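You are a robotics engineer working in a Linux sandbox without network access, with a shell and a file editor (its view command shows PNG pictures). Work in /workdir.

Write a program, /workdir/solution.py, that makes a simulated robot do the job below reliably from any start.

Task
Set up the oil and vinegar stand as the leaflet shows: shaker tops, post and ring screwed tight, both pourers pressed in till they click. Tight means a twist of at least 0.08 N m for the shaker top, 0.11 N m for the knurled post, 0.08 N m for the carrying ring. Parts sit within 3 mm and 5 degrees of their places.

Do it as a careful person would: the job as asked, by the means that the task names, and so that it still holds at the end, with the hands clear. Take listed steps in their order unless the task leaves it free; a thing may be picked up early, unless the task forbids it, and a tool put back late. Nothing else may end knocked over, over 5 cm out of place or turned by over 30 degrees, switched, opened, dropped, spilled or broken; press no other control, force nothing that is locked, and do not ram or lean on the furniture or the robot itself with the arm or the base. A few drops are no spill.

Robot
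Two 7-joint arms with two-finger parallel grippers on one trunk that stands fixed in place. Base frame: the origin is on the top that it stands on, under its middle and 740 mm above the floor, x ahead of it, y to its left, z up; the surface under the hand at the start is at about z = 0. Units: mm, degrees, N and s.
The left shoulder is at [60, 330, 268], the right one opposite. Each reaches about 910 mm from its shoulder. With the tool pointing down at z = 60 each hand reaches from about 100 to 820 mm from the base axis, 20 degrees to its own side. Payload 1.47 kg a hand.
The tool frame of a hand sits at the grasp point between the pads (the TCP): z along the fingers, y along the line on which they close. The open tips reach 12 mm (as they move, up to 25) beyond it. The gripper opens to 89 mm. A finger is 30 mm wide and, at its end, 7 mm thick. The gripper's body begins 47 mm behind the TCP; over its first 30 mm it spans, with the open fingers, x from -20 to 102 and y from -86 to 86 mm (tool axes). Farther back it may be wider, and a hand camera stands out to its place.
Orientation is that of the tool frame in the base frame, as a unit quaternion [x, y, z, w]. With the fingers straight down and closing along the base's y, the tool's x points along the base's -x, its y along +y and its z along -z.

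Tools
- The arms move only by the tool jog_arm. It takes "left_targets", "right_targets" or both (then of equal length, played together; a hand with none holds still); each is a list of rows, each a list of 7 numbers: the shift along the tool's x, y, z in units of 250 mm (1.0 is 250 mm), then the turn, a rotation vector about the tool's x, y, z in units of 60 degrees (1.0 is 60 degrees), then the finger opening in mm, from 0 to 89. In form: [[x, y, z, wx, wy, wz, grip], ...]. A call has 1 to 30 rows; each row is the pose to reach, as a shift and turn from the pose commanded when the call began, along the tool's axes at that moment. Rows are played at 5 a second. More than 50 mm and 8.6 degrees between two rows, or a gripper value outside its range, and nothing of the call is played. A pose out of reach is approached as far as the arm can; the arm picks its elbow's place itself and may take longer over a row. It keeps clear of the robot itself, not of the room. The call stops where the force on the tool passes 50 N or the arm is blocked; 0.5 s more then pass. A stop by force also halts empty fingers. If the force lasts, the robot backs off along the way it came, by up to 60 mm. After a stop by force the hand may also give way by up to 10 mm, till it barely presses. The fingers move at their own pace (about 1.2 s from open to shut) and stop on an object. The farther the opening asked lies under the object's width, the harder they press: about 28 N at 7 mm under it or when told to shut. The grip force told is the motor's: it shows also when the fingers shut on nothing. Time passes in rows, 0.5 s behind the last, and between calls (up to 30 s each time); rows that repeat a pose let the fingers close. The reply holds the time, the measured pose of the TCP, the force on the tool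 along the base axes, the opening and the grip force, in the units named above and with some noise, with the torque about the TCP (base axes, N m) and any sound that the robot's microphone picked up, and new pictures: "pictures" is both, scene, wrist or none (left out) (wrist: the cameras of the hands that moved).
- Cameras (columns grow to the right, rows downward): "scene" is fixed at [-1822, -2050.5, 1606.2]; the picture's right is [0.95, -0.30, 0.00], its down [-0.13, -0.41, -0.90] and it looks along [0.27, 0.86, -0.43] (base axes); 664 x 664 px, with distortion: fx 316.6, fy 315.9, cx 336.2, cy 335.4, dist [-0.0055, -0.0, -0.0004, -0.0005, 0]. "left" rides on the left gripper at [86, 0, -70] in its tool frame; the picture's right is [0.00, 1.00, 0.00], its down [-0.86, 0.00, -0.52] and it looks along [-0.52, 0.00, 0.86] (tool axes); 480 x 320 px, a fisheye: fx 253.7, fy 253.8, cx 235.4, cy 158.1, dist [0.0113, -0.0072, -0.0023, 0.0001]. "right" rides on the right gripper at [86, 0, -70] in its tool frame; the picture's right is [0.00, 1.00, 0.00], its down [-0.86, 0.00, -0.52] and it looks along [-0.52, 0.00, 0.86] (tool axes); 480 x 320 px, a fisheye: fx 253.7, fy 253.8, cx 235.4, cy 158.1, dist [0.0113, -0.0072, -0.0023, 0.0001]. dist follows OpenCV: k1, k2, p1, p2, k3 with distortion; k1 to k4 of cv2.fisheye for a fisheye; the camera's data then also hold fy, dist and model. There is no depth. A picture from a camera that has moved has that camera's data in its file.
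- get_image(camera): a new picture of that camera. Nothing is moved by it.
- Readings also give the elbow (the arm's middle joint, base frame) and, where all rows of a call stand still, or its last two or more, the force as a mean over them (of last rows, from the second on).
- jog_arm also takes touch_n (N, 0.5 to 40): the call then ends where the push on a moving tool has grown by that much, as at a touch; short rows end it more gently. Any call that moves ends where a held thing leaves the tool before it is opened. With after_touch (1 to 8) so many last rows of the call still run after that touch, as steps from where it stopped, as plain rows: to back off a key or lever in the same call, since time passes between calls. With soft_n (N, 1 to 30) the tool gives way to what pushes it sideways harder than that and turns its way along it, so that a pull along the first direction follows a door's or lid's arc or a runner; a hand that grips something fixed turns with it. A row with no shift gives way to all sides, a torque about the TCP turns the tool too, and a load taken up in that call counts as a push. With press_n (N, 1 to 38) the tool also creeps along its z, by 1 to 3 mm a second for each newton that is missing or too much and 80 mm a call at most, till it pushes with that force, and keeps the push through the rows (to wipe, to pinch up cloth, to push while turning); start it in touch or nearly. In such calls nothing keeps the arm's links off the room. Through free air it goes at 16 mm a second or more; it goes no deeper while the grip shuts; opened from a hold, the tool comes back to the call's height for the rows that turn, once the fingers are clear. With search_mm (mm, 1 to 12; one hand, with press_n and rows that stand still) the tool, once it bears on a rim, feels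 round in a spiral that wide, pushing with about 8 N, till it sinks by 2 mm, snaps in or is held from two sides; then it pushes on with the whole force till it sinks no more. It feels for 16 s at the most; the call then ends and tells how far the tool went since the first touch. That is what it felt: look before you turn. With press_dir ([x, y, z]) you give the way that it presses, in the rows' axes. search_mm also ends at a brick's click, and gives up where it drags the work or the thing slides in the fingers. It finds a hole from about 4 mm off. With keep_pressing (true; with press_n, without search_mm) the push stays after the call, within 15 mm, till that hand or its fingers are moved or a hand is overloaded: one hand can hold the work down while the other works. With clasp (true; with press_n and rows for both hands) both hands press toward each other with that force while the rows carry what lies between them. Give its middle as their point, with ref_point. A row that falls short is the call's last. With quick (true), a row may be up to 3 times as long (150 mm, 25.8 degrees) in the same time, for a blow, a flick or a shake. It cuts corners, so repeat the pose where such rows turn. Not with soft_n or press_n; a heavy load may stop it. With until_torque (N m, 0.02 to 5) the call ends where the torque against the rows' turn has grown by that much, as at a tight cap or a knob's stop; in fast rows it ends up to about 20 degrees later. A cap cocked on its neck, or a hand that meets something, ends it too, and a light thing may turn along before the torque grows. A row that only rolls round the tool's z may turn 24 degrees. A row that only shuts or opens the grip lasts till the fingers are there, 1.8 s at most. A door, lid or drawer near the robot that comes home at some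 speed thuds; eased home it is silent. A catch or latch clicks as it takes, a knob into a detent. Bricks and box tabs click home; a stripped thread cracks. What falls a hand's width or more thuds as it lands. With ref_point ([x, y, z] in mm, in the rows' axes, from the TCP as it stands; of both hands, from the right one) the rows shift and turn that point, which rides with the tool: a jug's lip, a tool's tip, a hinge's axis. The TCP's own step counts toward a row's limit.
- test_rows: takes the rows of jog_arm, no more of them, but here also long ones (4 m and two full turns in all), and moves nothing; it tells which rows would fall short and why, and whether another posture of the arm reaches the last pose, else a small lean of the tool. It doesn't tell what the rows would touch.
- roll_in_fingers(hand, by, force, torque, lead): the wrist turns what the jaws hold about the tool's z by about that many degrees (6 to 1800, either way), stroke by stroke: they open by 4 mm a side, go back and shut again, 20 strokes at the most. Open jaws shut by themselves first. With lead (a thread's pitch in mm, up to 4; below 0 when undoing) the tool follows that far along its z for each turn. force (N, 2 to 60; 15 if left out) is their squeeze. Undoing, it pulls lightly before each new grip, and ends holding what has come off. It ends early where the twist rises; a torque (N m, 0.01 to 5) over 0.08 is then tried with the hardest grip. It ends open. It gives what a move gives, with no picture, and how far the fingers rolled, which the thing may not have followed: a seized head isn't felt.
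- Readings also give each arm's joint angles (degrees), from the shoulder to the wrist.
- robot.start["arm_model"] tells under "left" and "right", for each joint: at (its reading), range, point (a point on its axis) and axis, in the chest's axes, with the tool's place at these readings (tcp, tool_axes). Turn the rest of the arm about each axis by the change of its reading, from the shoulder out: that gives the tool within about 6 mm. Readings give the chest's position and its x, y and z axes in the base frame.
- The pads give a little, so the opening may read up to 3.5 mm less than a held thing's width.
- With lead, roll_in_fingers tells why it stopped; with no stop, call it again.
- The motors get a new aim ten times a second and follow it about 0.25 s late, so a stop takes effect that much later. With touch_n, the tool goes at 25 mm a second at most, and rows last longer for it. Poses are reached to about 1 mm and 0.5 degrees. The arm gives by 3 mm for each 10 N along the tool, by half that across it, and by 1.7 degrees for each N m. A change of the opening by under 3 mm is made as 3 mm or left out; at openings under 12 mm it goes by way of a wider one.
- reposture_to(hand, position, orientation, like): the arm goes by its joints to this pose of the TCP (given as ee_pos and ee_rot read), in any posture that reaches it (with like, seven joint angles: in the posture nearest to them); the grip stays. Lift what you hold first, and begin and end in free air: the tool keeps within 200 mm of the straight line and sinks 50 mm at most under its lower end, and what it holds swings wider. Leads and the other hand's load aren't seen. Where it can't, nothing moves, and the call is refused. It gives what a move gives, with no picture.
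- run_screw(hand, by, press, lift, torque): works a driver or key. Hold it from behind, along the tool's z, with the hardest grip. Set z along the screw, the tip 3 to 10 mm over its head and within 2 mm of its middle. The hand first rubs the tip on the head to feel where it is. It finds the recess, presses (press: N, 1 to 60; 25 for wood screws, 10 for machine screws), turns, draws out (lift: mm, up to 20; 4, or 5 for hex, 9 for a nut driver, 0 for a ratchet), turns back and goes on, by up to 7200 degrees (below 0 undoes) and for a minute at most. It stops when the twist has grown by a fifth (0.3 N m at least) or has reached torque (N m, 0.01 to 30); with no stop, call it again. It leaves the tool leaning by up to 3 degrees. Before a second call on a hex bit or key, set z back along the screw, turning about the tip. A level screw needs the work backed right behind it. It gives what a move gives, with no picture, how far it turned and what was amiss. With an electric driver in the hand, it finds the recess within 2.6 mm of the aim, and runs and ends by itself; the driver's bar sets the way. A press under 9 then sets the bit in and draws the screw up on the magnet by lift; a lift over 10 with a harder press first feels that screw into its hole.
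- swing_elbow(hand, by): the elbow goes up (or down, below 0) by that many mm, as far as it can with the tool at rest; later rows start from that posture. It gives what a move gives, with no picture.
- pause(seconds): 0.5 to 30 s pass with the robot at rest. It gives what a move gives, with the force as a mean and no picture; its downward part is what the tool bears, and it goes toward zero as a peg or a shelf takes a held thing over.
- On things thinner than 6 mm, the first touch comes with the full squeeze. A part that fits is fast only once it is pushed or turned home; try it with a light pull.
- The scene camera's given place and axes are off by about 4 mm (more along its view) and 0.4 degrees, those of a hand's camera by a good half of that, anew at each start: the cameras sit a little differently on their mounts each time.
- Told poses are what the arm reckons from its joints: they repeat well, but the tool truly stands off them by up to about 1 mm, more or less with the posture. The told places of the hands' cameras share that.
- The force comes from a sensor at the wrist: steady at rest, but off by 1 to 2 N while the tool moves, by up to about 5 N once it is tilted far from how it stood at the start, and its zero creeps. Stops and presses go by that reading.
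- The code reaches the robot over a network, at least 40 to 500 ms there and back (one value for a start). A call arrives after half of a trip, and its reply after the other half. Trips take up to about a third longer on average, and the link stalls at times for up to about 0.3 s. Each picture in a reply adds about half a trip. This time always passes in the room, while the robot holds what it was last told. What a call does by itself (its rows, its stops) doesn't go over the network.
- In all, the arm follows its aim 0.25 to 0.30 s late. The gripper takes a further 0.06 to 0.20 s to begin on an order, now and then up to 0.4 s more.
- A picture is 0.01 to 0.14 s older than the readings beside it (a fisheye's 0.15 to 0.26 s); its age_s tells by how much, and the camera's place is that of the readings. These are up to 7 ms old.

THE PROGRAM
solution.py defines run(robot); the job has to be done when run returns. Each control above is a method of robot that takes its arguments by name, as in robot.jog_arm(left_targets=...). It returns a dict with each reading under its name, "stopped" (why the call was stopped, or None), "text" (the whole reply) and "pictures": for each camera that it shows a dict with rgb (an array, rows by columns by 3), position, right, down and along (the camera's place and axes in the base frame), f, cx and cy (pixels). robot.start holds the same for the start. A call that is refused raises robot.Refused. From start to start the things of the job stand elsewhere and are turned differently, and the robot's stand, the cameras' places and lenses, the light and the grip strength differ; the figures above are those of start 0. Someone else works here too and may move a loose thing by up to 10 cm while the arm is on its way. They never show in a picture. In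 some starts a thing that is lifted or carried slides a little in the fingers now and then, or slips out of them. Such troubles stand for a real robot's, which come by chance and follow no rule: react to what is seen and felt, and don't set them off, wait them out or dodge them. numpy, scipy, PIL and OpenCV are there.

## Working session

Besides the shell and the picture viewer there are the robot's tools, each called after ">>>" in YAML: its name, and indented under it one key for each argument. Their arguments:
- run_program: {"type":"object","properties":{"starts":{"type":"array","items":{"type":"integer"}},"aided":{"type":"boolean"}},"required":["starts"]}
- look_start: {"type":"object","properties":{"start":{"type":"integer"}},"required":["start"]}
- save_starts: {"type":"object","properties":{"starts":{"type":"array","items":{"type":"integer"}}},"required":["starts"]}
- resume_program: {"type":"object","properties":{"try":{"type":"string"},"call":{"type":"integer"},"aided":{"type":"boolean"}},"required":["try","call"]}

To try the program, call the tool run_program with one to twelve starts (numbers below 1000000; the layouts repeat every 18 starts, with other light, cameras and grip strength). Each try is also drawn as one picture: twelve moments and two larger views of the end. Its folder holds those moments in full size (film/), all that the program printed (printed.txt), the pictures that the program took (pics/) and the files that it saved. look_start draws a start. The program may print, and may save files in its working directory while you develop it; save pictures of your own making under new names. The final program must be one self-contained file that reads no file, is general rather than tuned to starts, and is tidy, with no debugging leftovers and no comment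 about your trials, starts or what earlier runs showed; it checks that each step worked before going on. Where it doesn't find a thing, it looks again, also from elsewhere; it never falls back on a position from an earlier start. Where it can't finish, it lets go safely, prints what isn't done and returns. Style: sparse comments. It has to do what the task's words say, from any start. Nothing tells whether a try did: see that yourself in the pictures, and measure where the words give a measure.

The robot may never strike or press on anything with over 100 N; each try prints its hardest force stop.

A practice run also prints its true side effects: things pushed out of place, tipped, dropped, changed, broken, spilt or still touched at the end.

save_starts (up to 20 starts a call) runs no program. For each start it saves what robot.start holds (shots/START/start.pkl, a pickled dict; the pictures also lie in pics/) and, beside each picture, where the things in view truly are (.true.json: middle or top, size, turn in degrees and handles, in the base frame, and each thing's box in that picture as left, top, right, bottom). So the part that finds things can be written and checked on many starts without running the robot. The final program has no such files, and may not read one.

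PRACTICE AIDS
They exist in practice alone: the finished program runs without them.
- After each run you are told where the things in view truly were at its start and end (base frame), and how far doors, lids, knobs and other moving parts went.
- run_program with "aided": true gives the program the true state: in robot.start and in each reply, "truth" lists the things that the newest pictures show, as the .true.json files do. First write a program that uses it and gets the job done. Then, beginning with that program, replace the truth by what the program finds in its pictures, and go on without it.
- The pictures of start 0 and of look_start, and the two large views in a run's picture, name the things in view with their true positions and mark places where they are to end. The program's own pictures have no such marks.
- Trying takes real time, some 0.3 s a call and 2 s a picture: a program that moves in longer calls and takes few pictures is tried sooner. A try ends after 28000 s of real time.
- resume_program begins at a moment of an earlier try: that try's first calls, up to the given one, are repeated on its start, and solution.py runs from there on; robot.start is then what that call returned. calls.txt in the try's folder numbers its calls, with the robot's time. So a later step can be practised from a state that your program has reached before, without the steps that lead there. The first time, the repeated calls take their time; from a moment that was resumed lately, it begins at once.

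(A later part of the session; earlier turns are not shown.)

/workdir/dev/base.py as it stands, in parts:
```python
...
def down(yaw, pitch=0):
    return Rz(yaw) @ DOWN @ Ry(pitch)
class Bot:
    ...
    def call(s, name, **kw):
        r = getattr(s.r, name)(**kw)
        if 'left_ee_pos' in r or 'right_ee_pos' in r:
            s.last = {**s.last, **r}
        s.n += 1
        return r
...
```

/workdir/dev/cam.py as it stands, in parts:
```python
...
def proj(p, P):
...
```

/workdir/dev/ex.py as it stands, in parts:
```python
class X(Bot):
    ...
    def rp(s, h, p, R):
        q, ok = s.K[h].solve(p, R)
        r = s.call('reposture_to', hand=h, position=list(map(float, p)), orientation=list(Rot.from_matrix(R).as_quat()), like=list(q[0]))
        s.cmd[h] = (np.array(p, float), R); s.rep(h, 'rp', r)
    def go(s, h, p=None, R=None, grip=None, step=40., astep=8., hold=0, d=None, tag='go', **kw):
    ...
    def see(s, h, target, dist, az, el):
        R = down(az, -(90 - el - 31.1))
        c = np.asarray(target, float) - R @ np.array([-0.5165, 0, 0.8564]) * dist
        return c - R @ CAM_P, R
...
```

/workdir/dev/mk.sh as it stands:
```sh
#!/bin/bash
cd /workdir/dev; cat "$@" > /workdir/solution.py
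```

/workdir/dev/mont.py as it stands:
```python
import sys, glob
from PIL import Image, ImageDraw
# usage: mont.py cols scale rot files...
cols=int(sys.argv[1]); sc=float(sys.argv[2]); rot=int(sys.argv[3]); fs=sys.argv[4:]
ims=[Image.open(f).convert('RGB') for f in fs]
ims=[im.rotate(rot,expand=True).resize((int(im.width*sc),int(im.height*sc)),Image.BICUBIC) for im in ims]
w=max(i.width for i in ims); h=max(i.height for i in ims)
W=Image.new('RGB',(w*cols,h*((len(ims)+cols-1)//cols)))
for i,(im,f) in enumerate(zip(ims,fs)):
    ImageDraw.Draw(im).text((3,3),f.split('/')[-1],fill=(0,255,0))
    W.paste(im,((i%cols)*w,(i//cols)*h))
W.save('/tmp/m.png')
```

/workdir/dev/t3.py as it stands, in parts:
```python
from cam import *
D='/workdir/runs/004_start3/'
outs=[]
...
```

View /tmp/m.png

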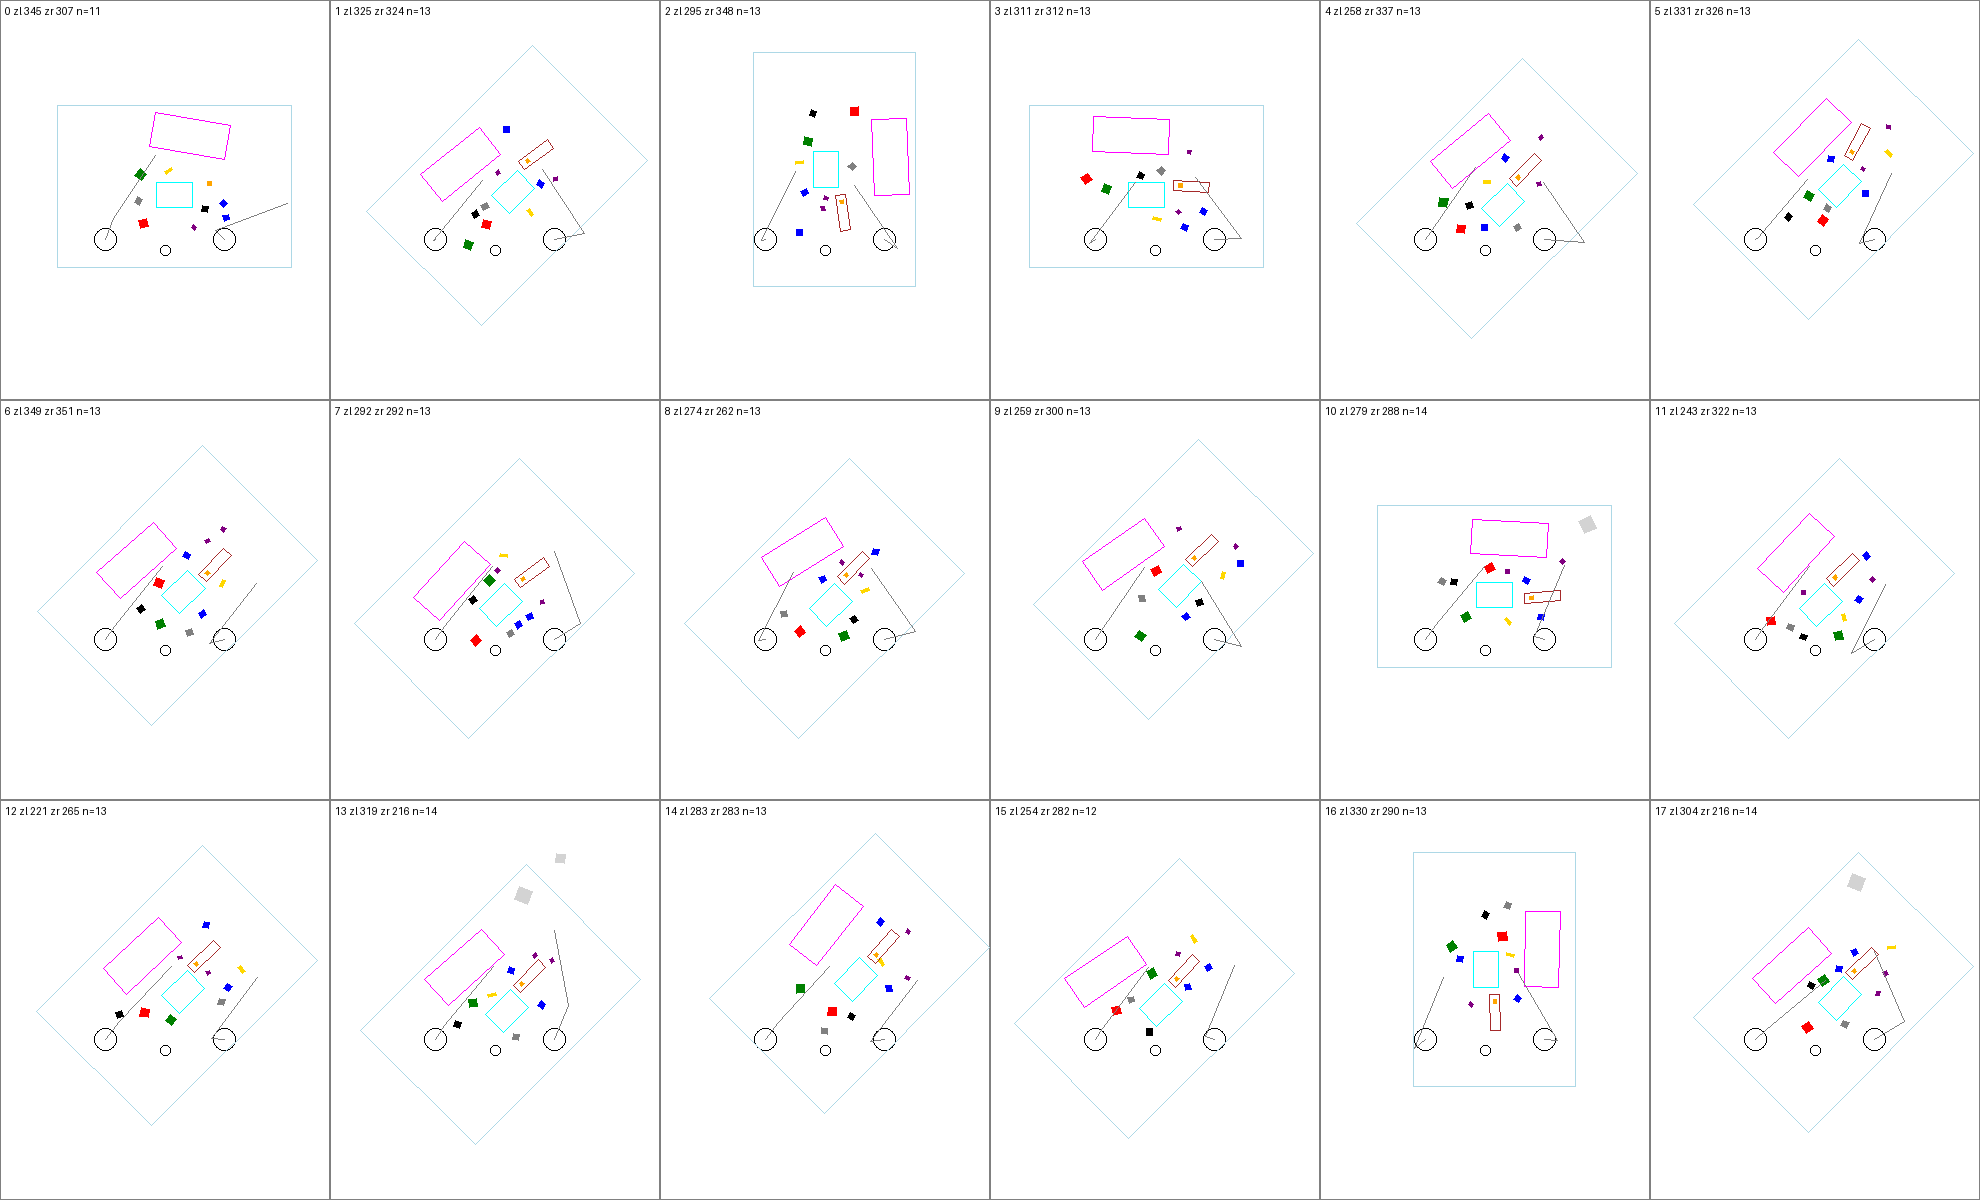

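```bash
cd /workdir; cat > dev/e1.py <<'EOF'
def run(robot):
    b = X(robot)
    for h in ('left', 'right'): b.go(h, d=[0, 0, 80])
    Rl = np.array([[0, 0, 1.], [-1, 0, 0], [0, -1, 0]]).T
    def view(name, target, dist, az, el):
        p, R = b.see('right', target, dist, az, el)
        b.rp('right', p, R); b.go('right', hold=2, grip=89); shot(name)
    def shot(name):
        r = b.call('get_image', camera='right'); p = r['pictures']['right']
        p['state'] = {k: v for k, v in b.last.items() if k not in ('pictures',)}
        pickle.dump(p, open(name + '.pkl', 'wb')); cv2.imwrite(name + '.png', p['rgb'][..., ::-1])
    b.rp('left', [400, 200, 330], down(180))
    view('side', [400, 200, 440], 380, 90, 5)
    b.rp('left', [400, 200, 330], down(270))
    shot('front89')
    for w in (45, 20, 0):
        b.go('left', grip=w, hold=3); shot('front%d' % w)
    b.rp('left', [400, 200, 330], down(90)); shot('back0')
    b.rp('left', [450, 330, 330], down(180))
    view('arm', [250, 330, 400], 620, 90, 5)
    view('mast', [0, 0, 250], 420, 150, 20)
    view('leaf', [636, 133, 100], 520, 90, 30)
EOF
dev/mk.sh base.py kin.py ex.py e1.py
```

```text
(no output)
```

>>> run_program:
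  starts: [3]
  aided: true

```text
start 3: the program ran to its end; ended at 36 s after 26 calls; force stops 0; side effects: none; picture: runs/016_start3/film.png
truly, at the start (base frame, mm): salt shaker middle [440.0, -34.0, 29.0], turned 135.0 degrees; pepper shaker middle [413.0, 78.0, 29.0], turned 157.0 degrees; oil bottle middle [339.0, 270.0, 58.0], turned 158.0 degrees; vinegar bottle middle [395.0, 381.0, 58.0], turned -55.0 degrees; shaker top middle [126.0, -165.0, 9.0], turned -25.0 degrees; shaker top middle [212.0, -271.0, 9.0], turned -120.0 degrees; knurled post middle [358.0, -142.0, 75.0], turned -94.0 degrees; carrying ring middle [172.0, -12.0, 7.0], turned 73.0 degrees; pourer middle [542.0, -191.0, 11.0], turned -102.0 degrees; pourer middle [210.0, -130.0, 11.0], turned 128.0 degrees; fittings block middle [353.0, -202.0, 10.0], turned -94.0 degrees; marble plinth middle [305.0, 50.0, 20.0], turned -90.0 degrees; leaflet middle [636.0, 133.0, 133.0], turned -92.0 degrees
truly, at the end (base frame, mm): salt shaker middle [440.0, -34.0, 29.0], turned 135.0 degrees; pepper shaker middle [413.0, 78.0, 29.0], turned 157.0 degrees; oil bottle middle [339.0, 270.0, 58.0], turned 158.0 degrees; vinegar bottle middle [395.0, 381.0, 58.0], turned -55.0 degrees; shaker top middle [126.0, -165.0, 9.0], turned -25.0 degrees; shaker top middle [212.0, -271.0, 9.0], turned -120.0 degrees; knurled post middle [358.0, -142.0, 75.0], turned -94.0 degrees; carrying ring middle [172.0, -12.0, 7.0], turned 73.0 degrees; pourer middle [542.0, -191.0, 11.0], turned -102.0 degrees; pourer middle [210.0, -130.0, 11.0], turned 128.0 degrees; leaflet middle [636.0, 133.0, 133.0], turned -92.0 degrees; water glass middle [695.0, -470.0, 45.0], turned -65.0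 degrees; fittings block middle [353.0, -202.0, 10.0], turned -94.0 degrees; marble plinth middle [305.0, 50.0, 20.0], turned -90.0 degrees
 0. -1.] yaw -0.1 w 88.8 0.1 F [-0.1, 0.3, -0.4] T [-0.05, 0.0, 0.0]   q [  45  -16   -8  107   -2   89 -143] t 1.0
2 go [405.4, -222.4, 392.4] z [ 0.  0. -1.] yaw -0.0 w 88.8 0.1 F [-0.2, 0.0, -0.2] T [-0.01, -0.01, 0.01]   q [  79  -33  -42  110  -21   95 -141] t 2.1
3 rp [400.1, 200.3, 329.7] z [-0. -0. -1.] yaw -179.8 w 88.8 0.0 F [0.0, -0.1, 0.1] T [0.02, 0.0, 0.0]   q [ 20 -22   1 122   1  80  20] t 6.1
4 rp [400.4, -71.1, 501.7] z [ 0.    0.81 -0.59] yaw 90.0 w 88.8 0.0 F [-0.2, 0.2, 0.0] T [-0.03, -0.02, -0.03]   q [ 11 -24   0 113  53  81  97] t 11.5
5 go [400.3, -71.2, 501.7] z [-0.    0.81 -0.59] yaw 90.0 w 88.8 0.0 F [-0.1, 0.3, -0.1] T [-0.03, -0.01, -0.02]   q [ 11 -24   0 113  53  81  97] t 12.7
7 rp [399.9, 199.9, 329.6] z [ 0. -0. -1.] yaw -90.1 w 88.8 0.0 F [0.0, 0.0, 0.1] T [0.0, -0.01, 0.0]   q [ 20 -22   0 122   0  80 111] t 15.3
9 go [400.0, 200.2, 329.5] z [ 0. -0. -1.] yaw -90.1 w 44.8 0.0 F [0.0, 0.0, 0.2] T [-0.01, -0.01, 0.0]   q [ 20 -22   0 122   0  80 111] t 17.6
11 go [400.1, 200.3, 330.5] z [ 0. -0. -1.] yaw -90.1 w 20.0 0.1 F [0.0, -0.1, 0.1] T [0.02, 0.0, 0.0]   q [ 20 -22   0 122   0  80 111] t 19.4
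13 go [400.1, 200.3, 330.5] z [ 0. -0. -1.] yaw -90.1 w 0.0 22.4 F [0.0, 0.0, 0.1] T [0.01, 0.0, 0.0]   q [ 20 -22   0 122   0  80 111] t 21.5
15 rp [399.9, 200.0, 330.0] z [ 0. -0. -1.] yaw 90.2 w 0.0 22.4 F [0.1, 0.1, -0.1] T [-0.03, 0.01, 0.0]   q [ 21 -22   0 122   0  80 -69] t 25.8
17 rp [450.6, 330.4, 329.8] z [ 0. -0. -1.] yaw -179.7 w 0.0 22.5 F [0.1, 0.3, -0.1] T [-0.05, 0.01, 0.0]   q [  1 -17  -1 118   0  80   0] t 28.0
18 rp [250.1, -180.6, 481.6] z [ 0.01  0.81 -0.58] yaw 89.7 w 88.8 0.0 F [0.1, -0.2, -0.2] T [0.04, 0.02, 0.02]   q [-21 -52  -1 131  55 113  86] t 29.4
19 go [250.0, -180.2, 482.3] z [ 0.    0.81 -0.59] yaw 90.0 w 88.8 0.0 F [-0.1, 0.2, -0.1] T [-0.01, 0.0, -0.01]   q [-21 -52  -1 131  55 114  86] t 30.6
21 rp [245.6, -141.4, 393.1] z [-0.55  0.31 -0.78] yaw 150.1 w 88.8 0.0 F [0.2, 0.2, -0.2] T [-0.01, 0.03, 0.02]   q [ 16 -25   0 118  30 113  52] t 32.2
22 go [245.6, -141.7, 393.6] z [-0.55  0.31 -0.78] yaw 150.0 w 88.8 0.1 F [0.0, 0.2, -0.2] T [-0.01, 0.02, 0.02]   q [ 16 -25   0 118  30 113  52] t 33.4
24 rp [636.3, -208.7, 339.8] z [-0.    0.49 -0.87] yaw 90.0 w 88.8 0.0 F [-0.3, -0.2, -0.3] T [0.04, -0.04, -0.01]   q [ 1 20 -1 77 30 84 87] t 35.2
25 go [636.0, -208.3, 340.2] z [-0.    0.49 -0.87] yaw 90.1 w 88.8 0.1 F [-0.1, 0.1, -0.1] T [-0.01, -0.02, -0.01]   q [ 1 20 -1 77 30 84 87] t 36.4
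```

```bash
cd /workdir; cat > /tmp/rect.py <<'EOF'
import sys; sys.path.insert(0,'/workdir/dev')
from cam import *
from scipy.spatial.transform import Rotation as Rot
def rect(name, O, U, V, ur, vr, s=2.5):
    p=pickle.load(open(f'/workdir/runs/016_start3/{name}.pkl','rb'))
    u=np.arange(ur[0],ur[1],1/s); v=np.arange(vr[0],vr[1],1/s)
    P=np.array(O)+u[None,:,None]*np.array(U)+v[:,None,None]*np.array(V)
    uv=proj(p,P).astype(np.float32)
    im=cv2.remap(p['rgb'][...,::-1].copy(),uv[...,0],uv[...,1],cv2.INTER_CUBIC)
    im=(255*(im/255.)**.6).astype(np.uint8)
    g=20 if s>2 else 50
    for a in range(-1000,1000,g):
        x=int((a-ur[0])*s); y=int((a-vr[0])*s)
        c=(0,255,0) if a%100==0 else (0,150,0)
        ov=im.copy(); cv2.line(ov,(x,0),(x,5000),c,1); cv2.line(ov,(0,y),(5000,y),c,1); im=cv2.addWeighted(im,.6,ov,.4,0)
        cv2.putText(im,str(a),(x,10),0,.33,(0,255,255)); cv2.putText(im,str(a),(0,y),0,.33,(0,255,255))
    return im
O=[400,200,330]
ims=[rect('side',O,[1,0,0],[0,0,-1],(-140,130),(-330,40),2.2)]+[rect(n,O,[1,0,0],[0,0,-1],(-110,110),(-330,40),2.2) for n in('front89','front45','front0')]
cv2.imwrite('/tmp/m.png',np.hstack(ims))
a=rect('arm',[0,330,0],[1,0,0],[0,0,-1],(-150,600),(-750,30),1.1)
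d=np.array([np.cos(np.radians(60)),np.sin(np.radians(60)),0])
b=rect('mast',[0,0,0],d,[0,0,-1],(-200,200),(-750,30),1.1)
c=rect('leaf',[636,-77,0],[1,0,0],[0,0,-1],(-250,250),(-750,30),1.1)
cv2.imwrite('/tmp/m2.png',np.hstack([a,b,c]))
EOF
python /tmp/rect.py
```

```text
(no output)
```

View /tmp/m.png

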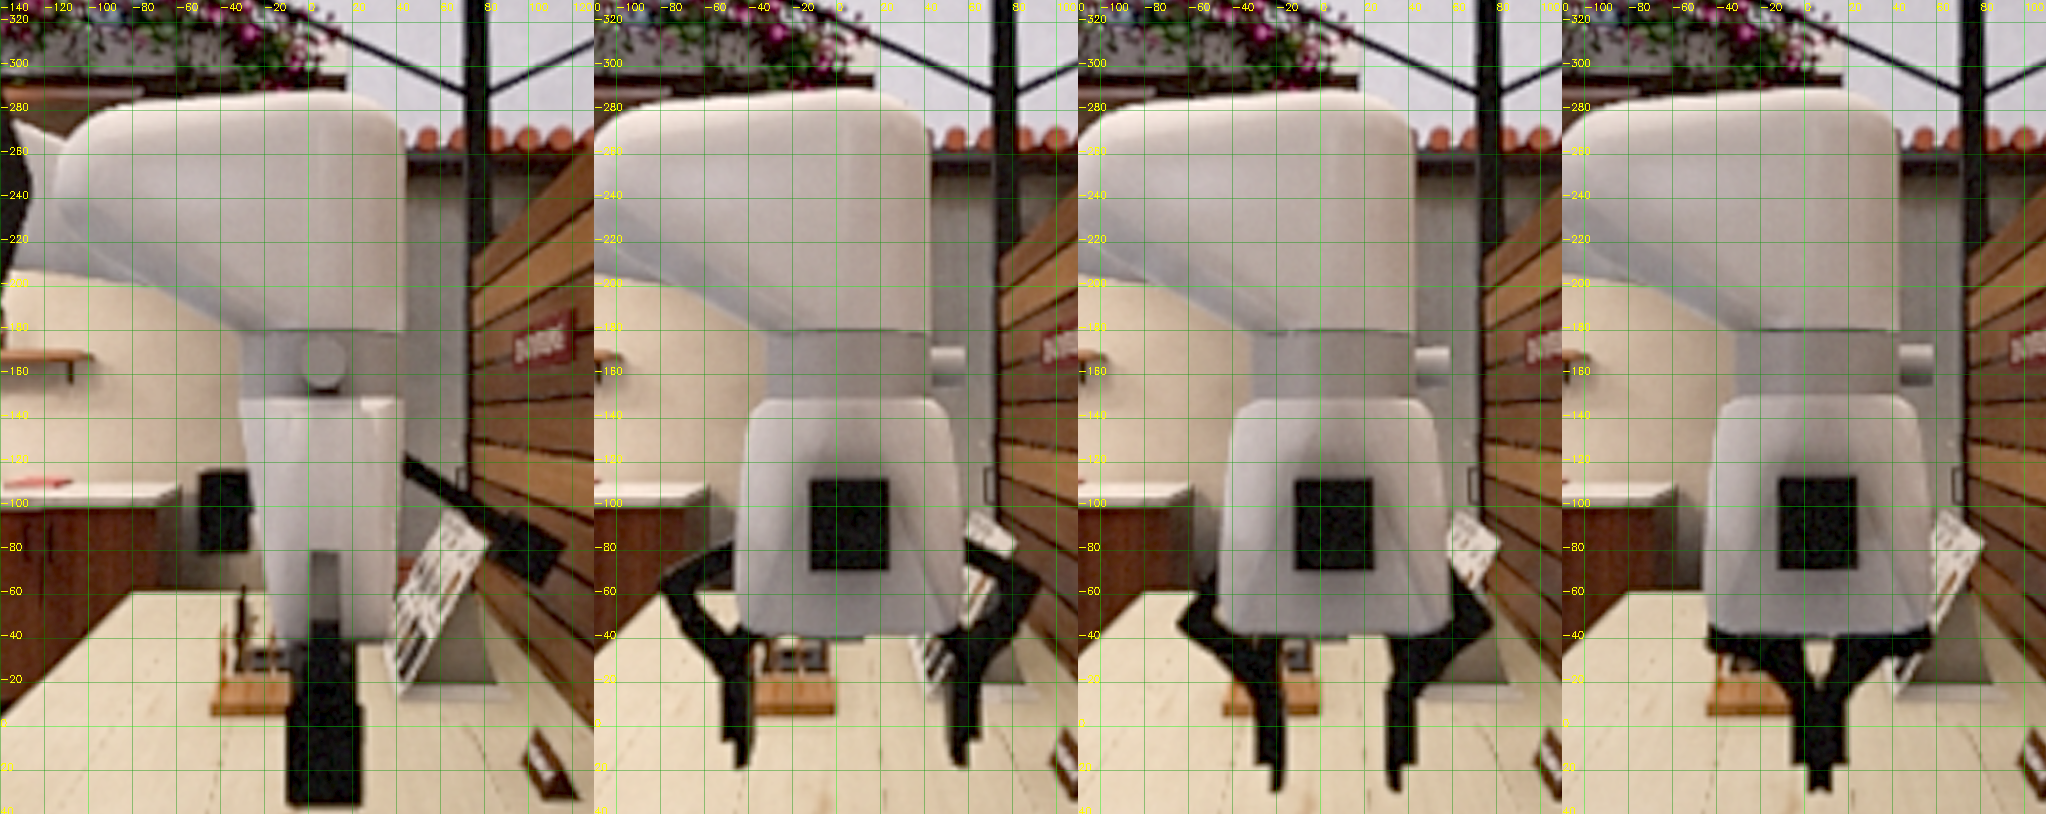

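View /tmp/m2.png

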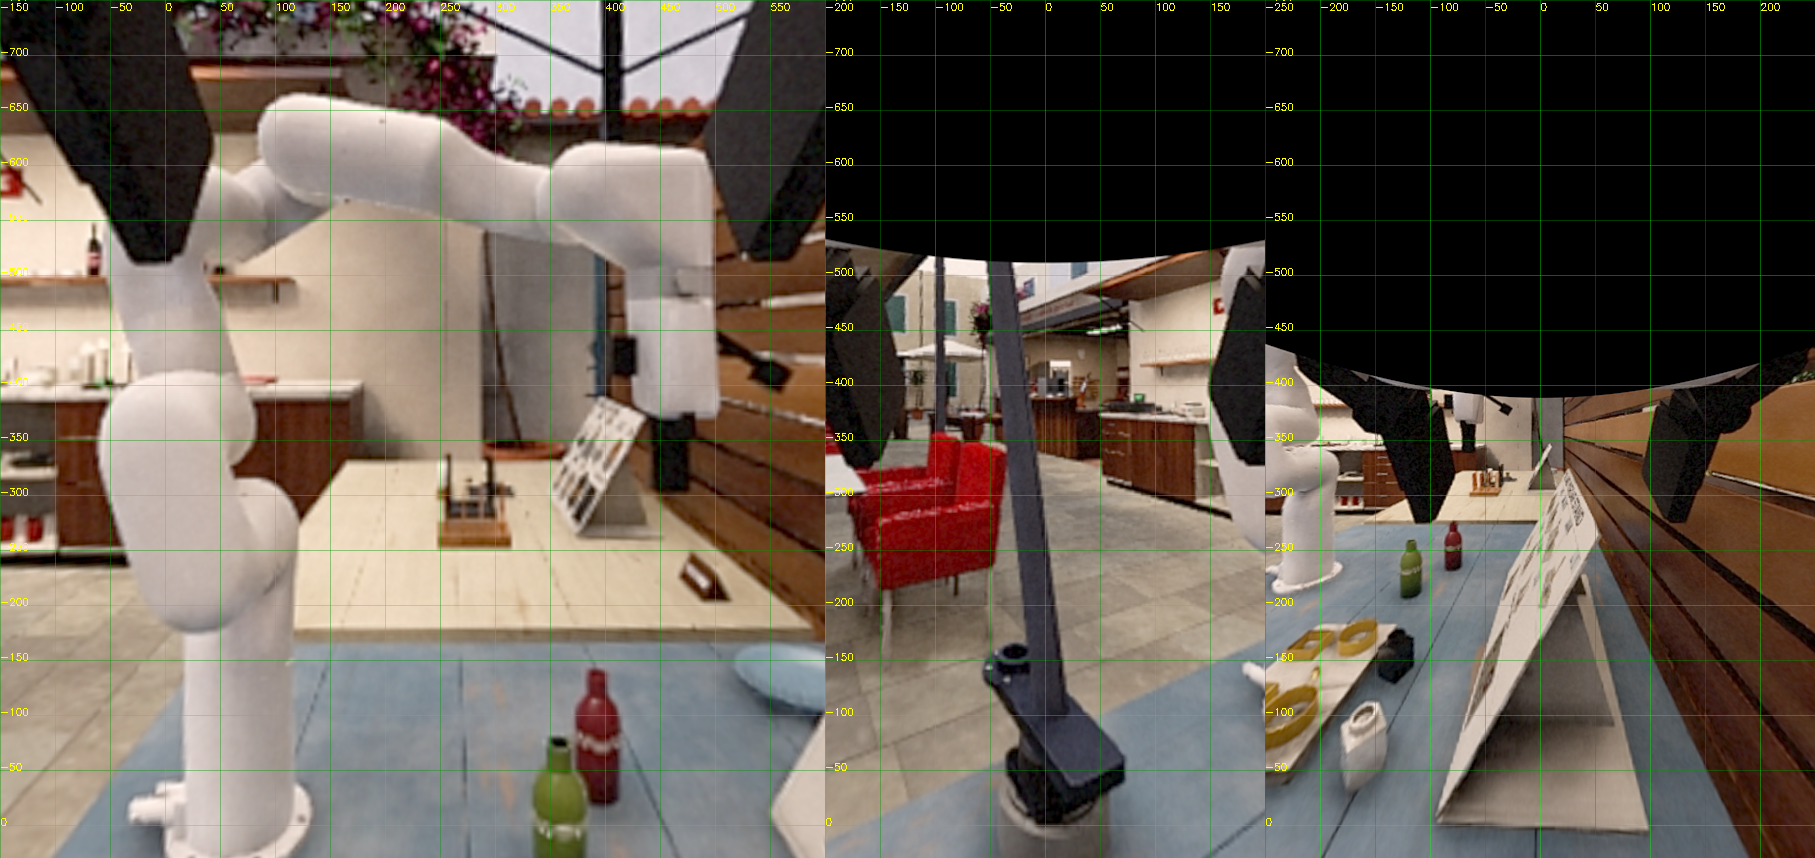

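```bash
cd /workdir; ls runs/004_start3/*.png | tr '\n' ' '; cat > /tmp/c.py <<'EOF'
import sys; sys.path.insert(0,'/workdir/dev')
from cam import *
from scipy.spatial.transform import Rotation as Rot
for s in range(18):
    st=pickle.load(open(f'/workdir/shots/{s}/start.pkl','rb'))
    for h in ('left',):
        p=st['pictures'][h]; R=Rot.from_quat(st[h+'_ee_rot']).as_matrix()
        print(s,h,np.round(R.T@(np.array(p['position'])-st[h+'_ee_pos']),1),np.round(R.T@p['along'],3),p['rgb'].shape,p['model'],round(p['f'],1),round(p['cx'],1),round(p['cy'],1),st['chest position'],st[h+'_joint angles'],st['right_joint angles'])
ims=[]
for s in range(18):
    st=pickle.load(open(f'/workdir/shots/{s}/start.pkl','rb'))
    ims+=[cv2.resize(st['pictures'][h]['rgb'][::-1,::-1,::-1],(330,220)) for h in('left','right')]
cv2.imwrite('/tmp/m.png',np.vstack([np.hstack(ims[i:i+6]) for i in range(0,36,6)]))
EOF
python /tmp/c.py
```

```text
runs/004_start3/a_plinth0.png runs/004_start3/a_plinth1.png runs/004_start3/b_oil0.png runs/004_start3/b_oil1.png runs/004_start3/b_vin0.png runs/004_start3/c_post0.png runs/004_start3/c_post1.png runs/004_start3/d_pour0.png runs/004_start3/e_salt0.png runs/004_start3/e_salt1.png runs/004_start3/f_ring0.png runs/004_start3/film.png runs/004_start3/g_pour1.png runs/004_start3/g_top0.png 0 left [ 87.1   0.1 -69.8] [-0.516  0.001  0.856] (320, 480, 3) fisheye 253.7 235.4 158.1 [-0.2, -0.2, 268.0] [9.0, 14.3, 26.5, 81.3, -6.4, 85.9, -144.7] [-104.6, -19.8, 37.6, 119.3, 12.4, 77.0, 108.5]
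1 left [ 86.7   0.4 -69.9] [-0.517 -0.     0.856] (320, 480, 3) fisheye 253.7 235.4 158.1 [0.1, 0.0, 268.2] [43.3, -12.5, -4.3, 114.2, -1.1, 78.3, -140.6] [85.8, -39.5, -55.3, 116.7, -31.6, 88.6, -141.4]
2 left [ 87.    0.3 -70. ] [-0.517  0.001  0.856] (320, 480, 3) fisheye 253.7 235.4 158.1 [-0.1, 0.0, 268.1] [39.8, -13.9, -14.0, 119.8, -3.4, 73.7, -152.6] [46.7, -27.3, -12.9, 122.2, -5.9, 84.6, -144.2]
3 left [ 86.6   0.  -69.9] [-0.518  0.001  0.856] (320, 480, 3) fisheye 253.7 235.4 158.1 [-0.0, -0.2, 268.2] [44.7, -18.0, -8.1, 121.3, -2.6, 76.5, -142.5] [77.7, -36.4, -45.3, 124.2, -25.2, 83.9, -138.5]
4 left [ 86.9   0.3 -69.8] [-0.518 -0.     0.856] (320, 480, 3) fisheye 253.7 235.4 158.1 [0.1, 0.0, 268.0] [24.9, 2.5, 10.1, 109.0, -0.2, 68.6, -144.5] [76.7, -56.3, -43.8, 124.8, -35.8, 100.1, -138.5]
5 left [ 86.8   0.3 -70. ] [-0.518 -0.001  0.855] (320, 480, 3) fisheye 253.7 235.4 158.1 [0.1, -0.2, 267.8] [33.3, -8.5, 7.1, 109.2, 1.1, 79.2, -139.9] [-55.1, -24.7, 32.4, 120.6, 13.1, 80.8, 152.7]
6 left [ 86.8   0.2 -69.8] [-0.515  0.002  0.857] (320, 480, 3) fisheye 253.7 235.4 158.1 [0.2, 0.1, 267.8] [26.6, 6.7, 12.3, 89.1, -1.4, 84.3, -141.0] [-58.6, -25.6, 22.5, 119.1, 9.5, 84.9, 141.0]
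7 left [ 87.   -0.1 -69.8] [-0.518  0.     0.856] (320, 480, 3) fisheye 253.7 235.4 158.1 [0.0, -0.1, 267.9] [25.9, 6.9, 13.3, 98.2, -1.6, 75.1, -140.5] [103.6, -34.3, -83.7, 101.9, -34.3, 83.6, -154.4]
8 left [ 86.8   0.2 -69.9] [-0.516 -0.001  0.856] (320, 480, 3) fisheye 253.7 235.4 158.1 [0.1, -0.0, 267.9] [50.1, -16.1, -24.1, 124.4, -7.0, 70.5, -150.9] [89.1, -40.9, -61.6, 124.4, -35.8, 80.3, -138.4]
9 left [ 86.8   0.2 -69.6] [-0.517  0.001  0.856] (320, 480, 3) fisheye 253.7 235.4 158.1 [-0.1, 0.1, 268.0] [25.2, 1.3, 9.0, 110.3, -0.2, 68.5, -145.7] [62.1, -39.2, -37.1, 131.3, -22.6, 82.4, -145.1]
10 left [ 87.    0.1 -69.9] [-0.516  0.002  0.856] (320, 480, 3) fisheye 253.7 235.4 158.1 [-0.0, -0.1, 268.0] [27.1, 8.4, 13.2, 98.5, -2.0, 73.3, -139.4] [-64.2, -15.6, 44.1, 118.3, 11.2, 73.3, 155.6]
11 left [ 87.    0.2 -69.9] [-0.517  0.     0.856] (320, 480, 3) fisheye 253.7 235.4 158.1 [-0.2, 0.1, 268.0] [24.4, 5.2, 12.6, 108.3, -1.3, 66.5, -142.5] [-49.0, -38.3, 27.2, 130.7, 16.5, 84.6, 151.3]
12 left [ 86.9   0.1 -69.6] [-0.518 -0.002  0.856] (320, 480, 3) fisheye 253.7 235.4 158.1 [0.0, 0.1, 268.1] [35.4, 14.7, 8.0, 99.6, -2.2, 65.8, -136.0] [-66.6, -20.9, 33.9, 127.8, 12.2, 70.2, 141.3]
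13 left [ 87.    0.1 -70. ] [-0.516 -0.001  0.856] (320, 480, 3) fisheye 253.7 235.4 158.1 [-0.0, 0.1, 268.0] [24.1, 7.8, 16.1, 92.9, -2.2, 79.6, -139.6] [-33.4, 34.9, 46.6, 81.6, -25.6, 74.4, -165.2]
14 left [ 86.8   0.6 -69.5] [-0.517 -0.     0.856] (320, 480, 3) fisheye 253.7 235.4 158.1 [-0.1, 0.0, 268.1] [33.4, 11.3, 8.8, 94.0, -1.7, 74.9, -137.5] [-63.8, -23.8, 29.3, 127.8, 11.9, 73.6, 140.0]
15 left [ 86.7   0.4 -69.9] [-0.515  0.001  0.857] (320, 480, 3) fisheye 253.7 235.4 158.1 [-0.2, -0.2, 268.0] [27.2, 4.0, 9.1, 107.9, -0.7, 68.1, -143.5] [-64.5, -14.9, 44.3, 118.7, 10.9, 72.4, 155.5]
16 left [ 86.8   0.3 -69.9] [-0.518  0.     0.855] (320, 480, 3) fisheye 253.7 235.4 158.1 [-0.0, 0.1, 268.1] [40.1, -25.2, -18.7, 123.0, -7.9, 81.0, -155.6] [60.7, -21.1, -33.7, 123.9, -12.1, 74.2, -147.9]
17 left [ 87.    0.4 -70. ] [-0.516 -0.001  0.857] (320, 480, 3) fisheye 253.7 235.4 158.1 [-0.1, -0.0, 268.1] [48.7, 5.5, 1.3, 97.7, -0.2, 76.8, -130.0] [104.8, -40.2, -87.9, 111.0, -41.8, 75.4, -149.7]
```

View /tmp/m.png

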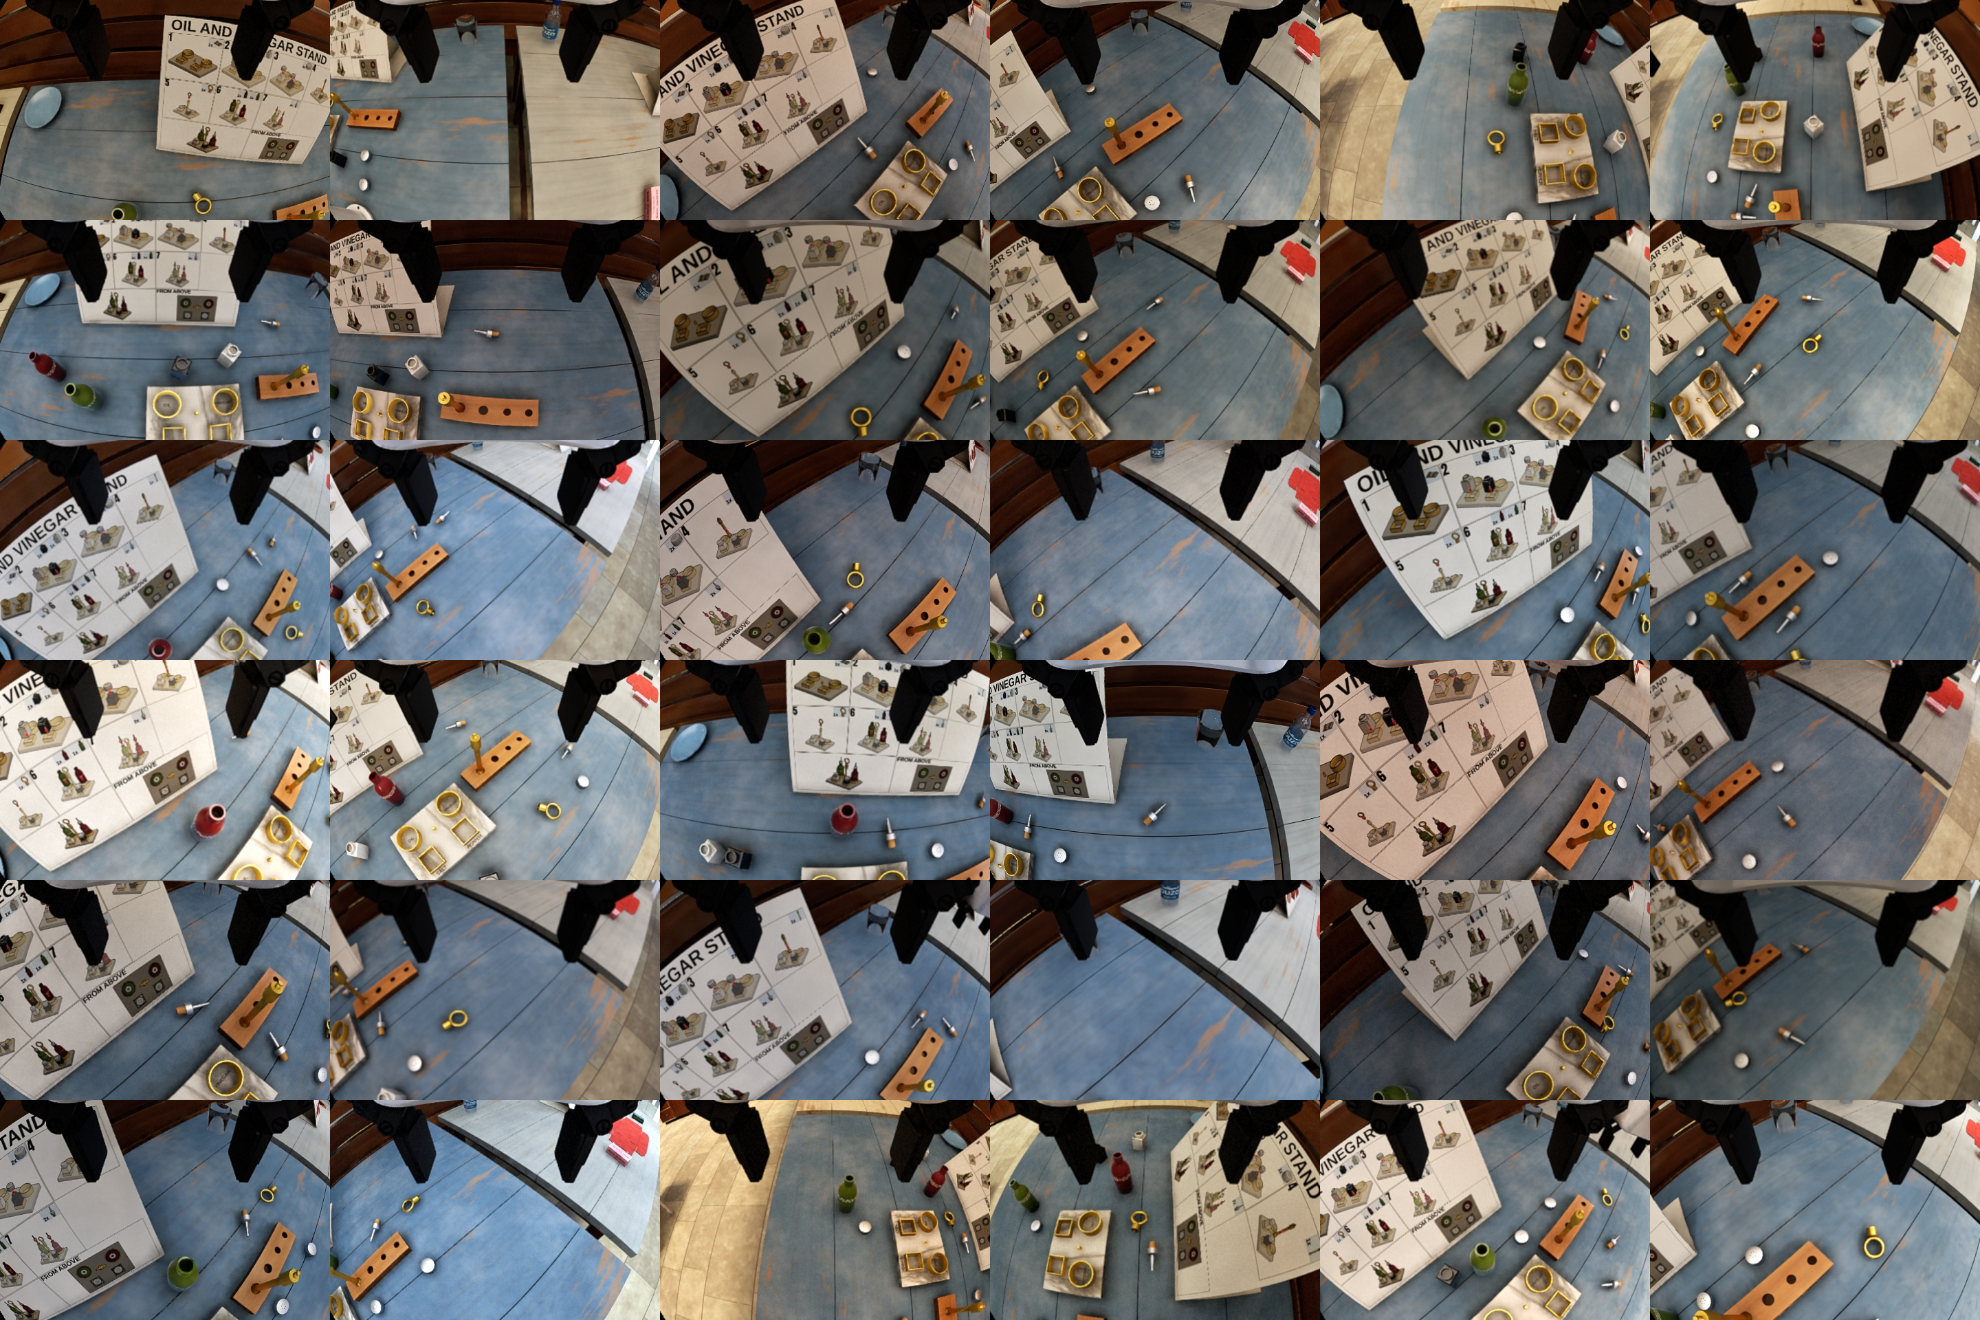

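```bash
cd /workdir; cat > /tmp/c.py <<'EOF'
import sys; sys.path.insert(0,'/workdir/dev')
from cam import *
def rect(f, O, ax, ur, vr, s):
    p=pickle.load(open(f,'rb')); O=np.array(O,float); V=np.array(ax,float)
    U=np.cross(O-p['position'],V); U/=np.linalg.norm(U)
    u=np.arange(ur[0],ur[1],1/s); v=np.arange(vr[1],vr[0],-1/s)
    P=O+u[None,:,None]*U+v[:,None,None]*V
    uv=proj(p,P).astype(np.float32)
    im=cv2.remap(p['rgb'][...,::-1].copy(),uv[...,0],uv[...,1],cv2.INTER_CUBIC)
    im=(255*(im/255.)**.65).astype(np.uint8)
    for a in range(-200,200,10):
        x=int((a-ur[0])*s); y=int((vr[1]-a)*s)
        cv2.line(im,(x,0),(x,15),(0,255,0),1); cv2.line(im,(0,y),(25,y),(0,255,0),1)
        cv2.putText(im,str(a),(x,25),0,.33,(0,255,255)); cv2.putText(im,str(a),(0,y),0,.33,(0,255,255))
    d=O-p['position']; print(f,np.degrees(np.arcsin(d@V/np.linalg.norm(d))),np.linalg.norm(d))
    return im
r='/workdir/runs/004_start3/'
Z=[0,0,1]
a=[rect(r+n+'.pkl',O,Z,(-32,32),(-20,170),5) for n,O in(('b_oil0',[339,270,0]),('b_oil1',[339,270,0]),('c_post0',[358,-142,5]),('c_post1',[358,-142,5]),('e_salt0',[440,-34,0]),('e_salt1',[440,-34,0]))]
cv2.imwrite('/tmp/m.png',np.hstack(a))
EOF
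python /tmp/c.py; cp /tmp/m.png /tmp/m2.png; python dev/mont.py 2 2 180 runs/004_start3/a_plinth0.png runs/004_start3/a_plinth1.png runs/004_start3/f_ring0.png runs/004_start3/g_top0.png
```

```text
/workdir/runs/004_start3/b_oil0.pkl -59.73336290667931 257.7316045811999
/workdir/runs/004_start3/b_oil1.pkl -89.9266457228463 247.00020242906683
/workdir/runs/004_start3/c_post0.pkl -89.71751114243112 270.6032889674477
/workdir/runs/004_start3/c_post1.pkl -58.772640589135854 279.6109261098357
/workdir/runs/004_start3/e_salt0.pkl -89.53863545079233 176.5057222868426
/workdir/runs/004_start3/e_salt1.pkl -61.80220809133733 204.69257436458219
```

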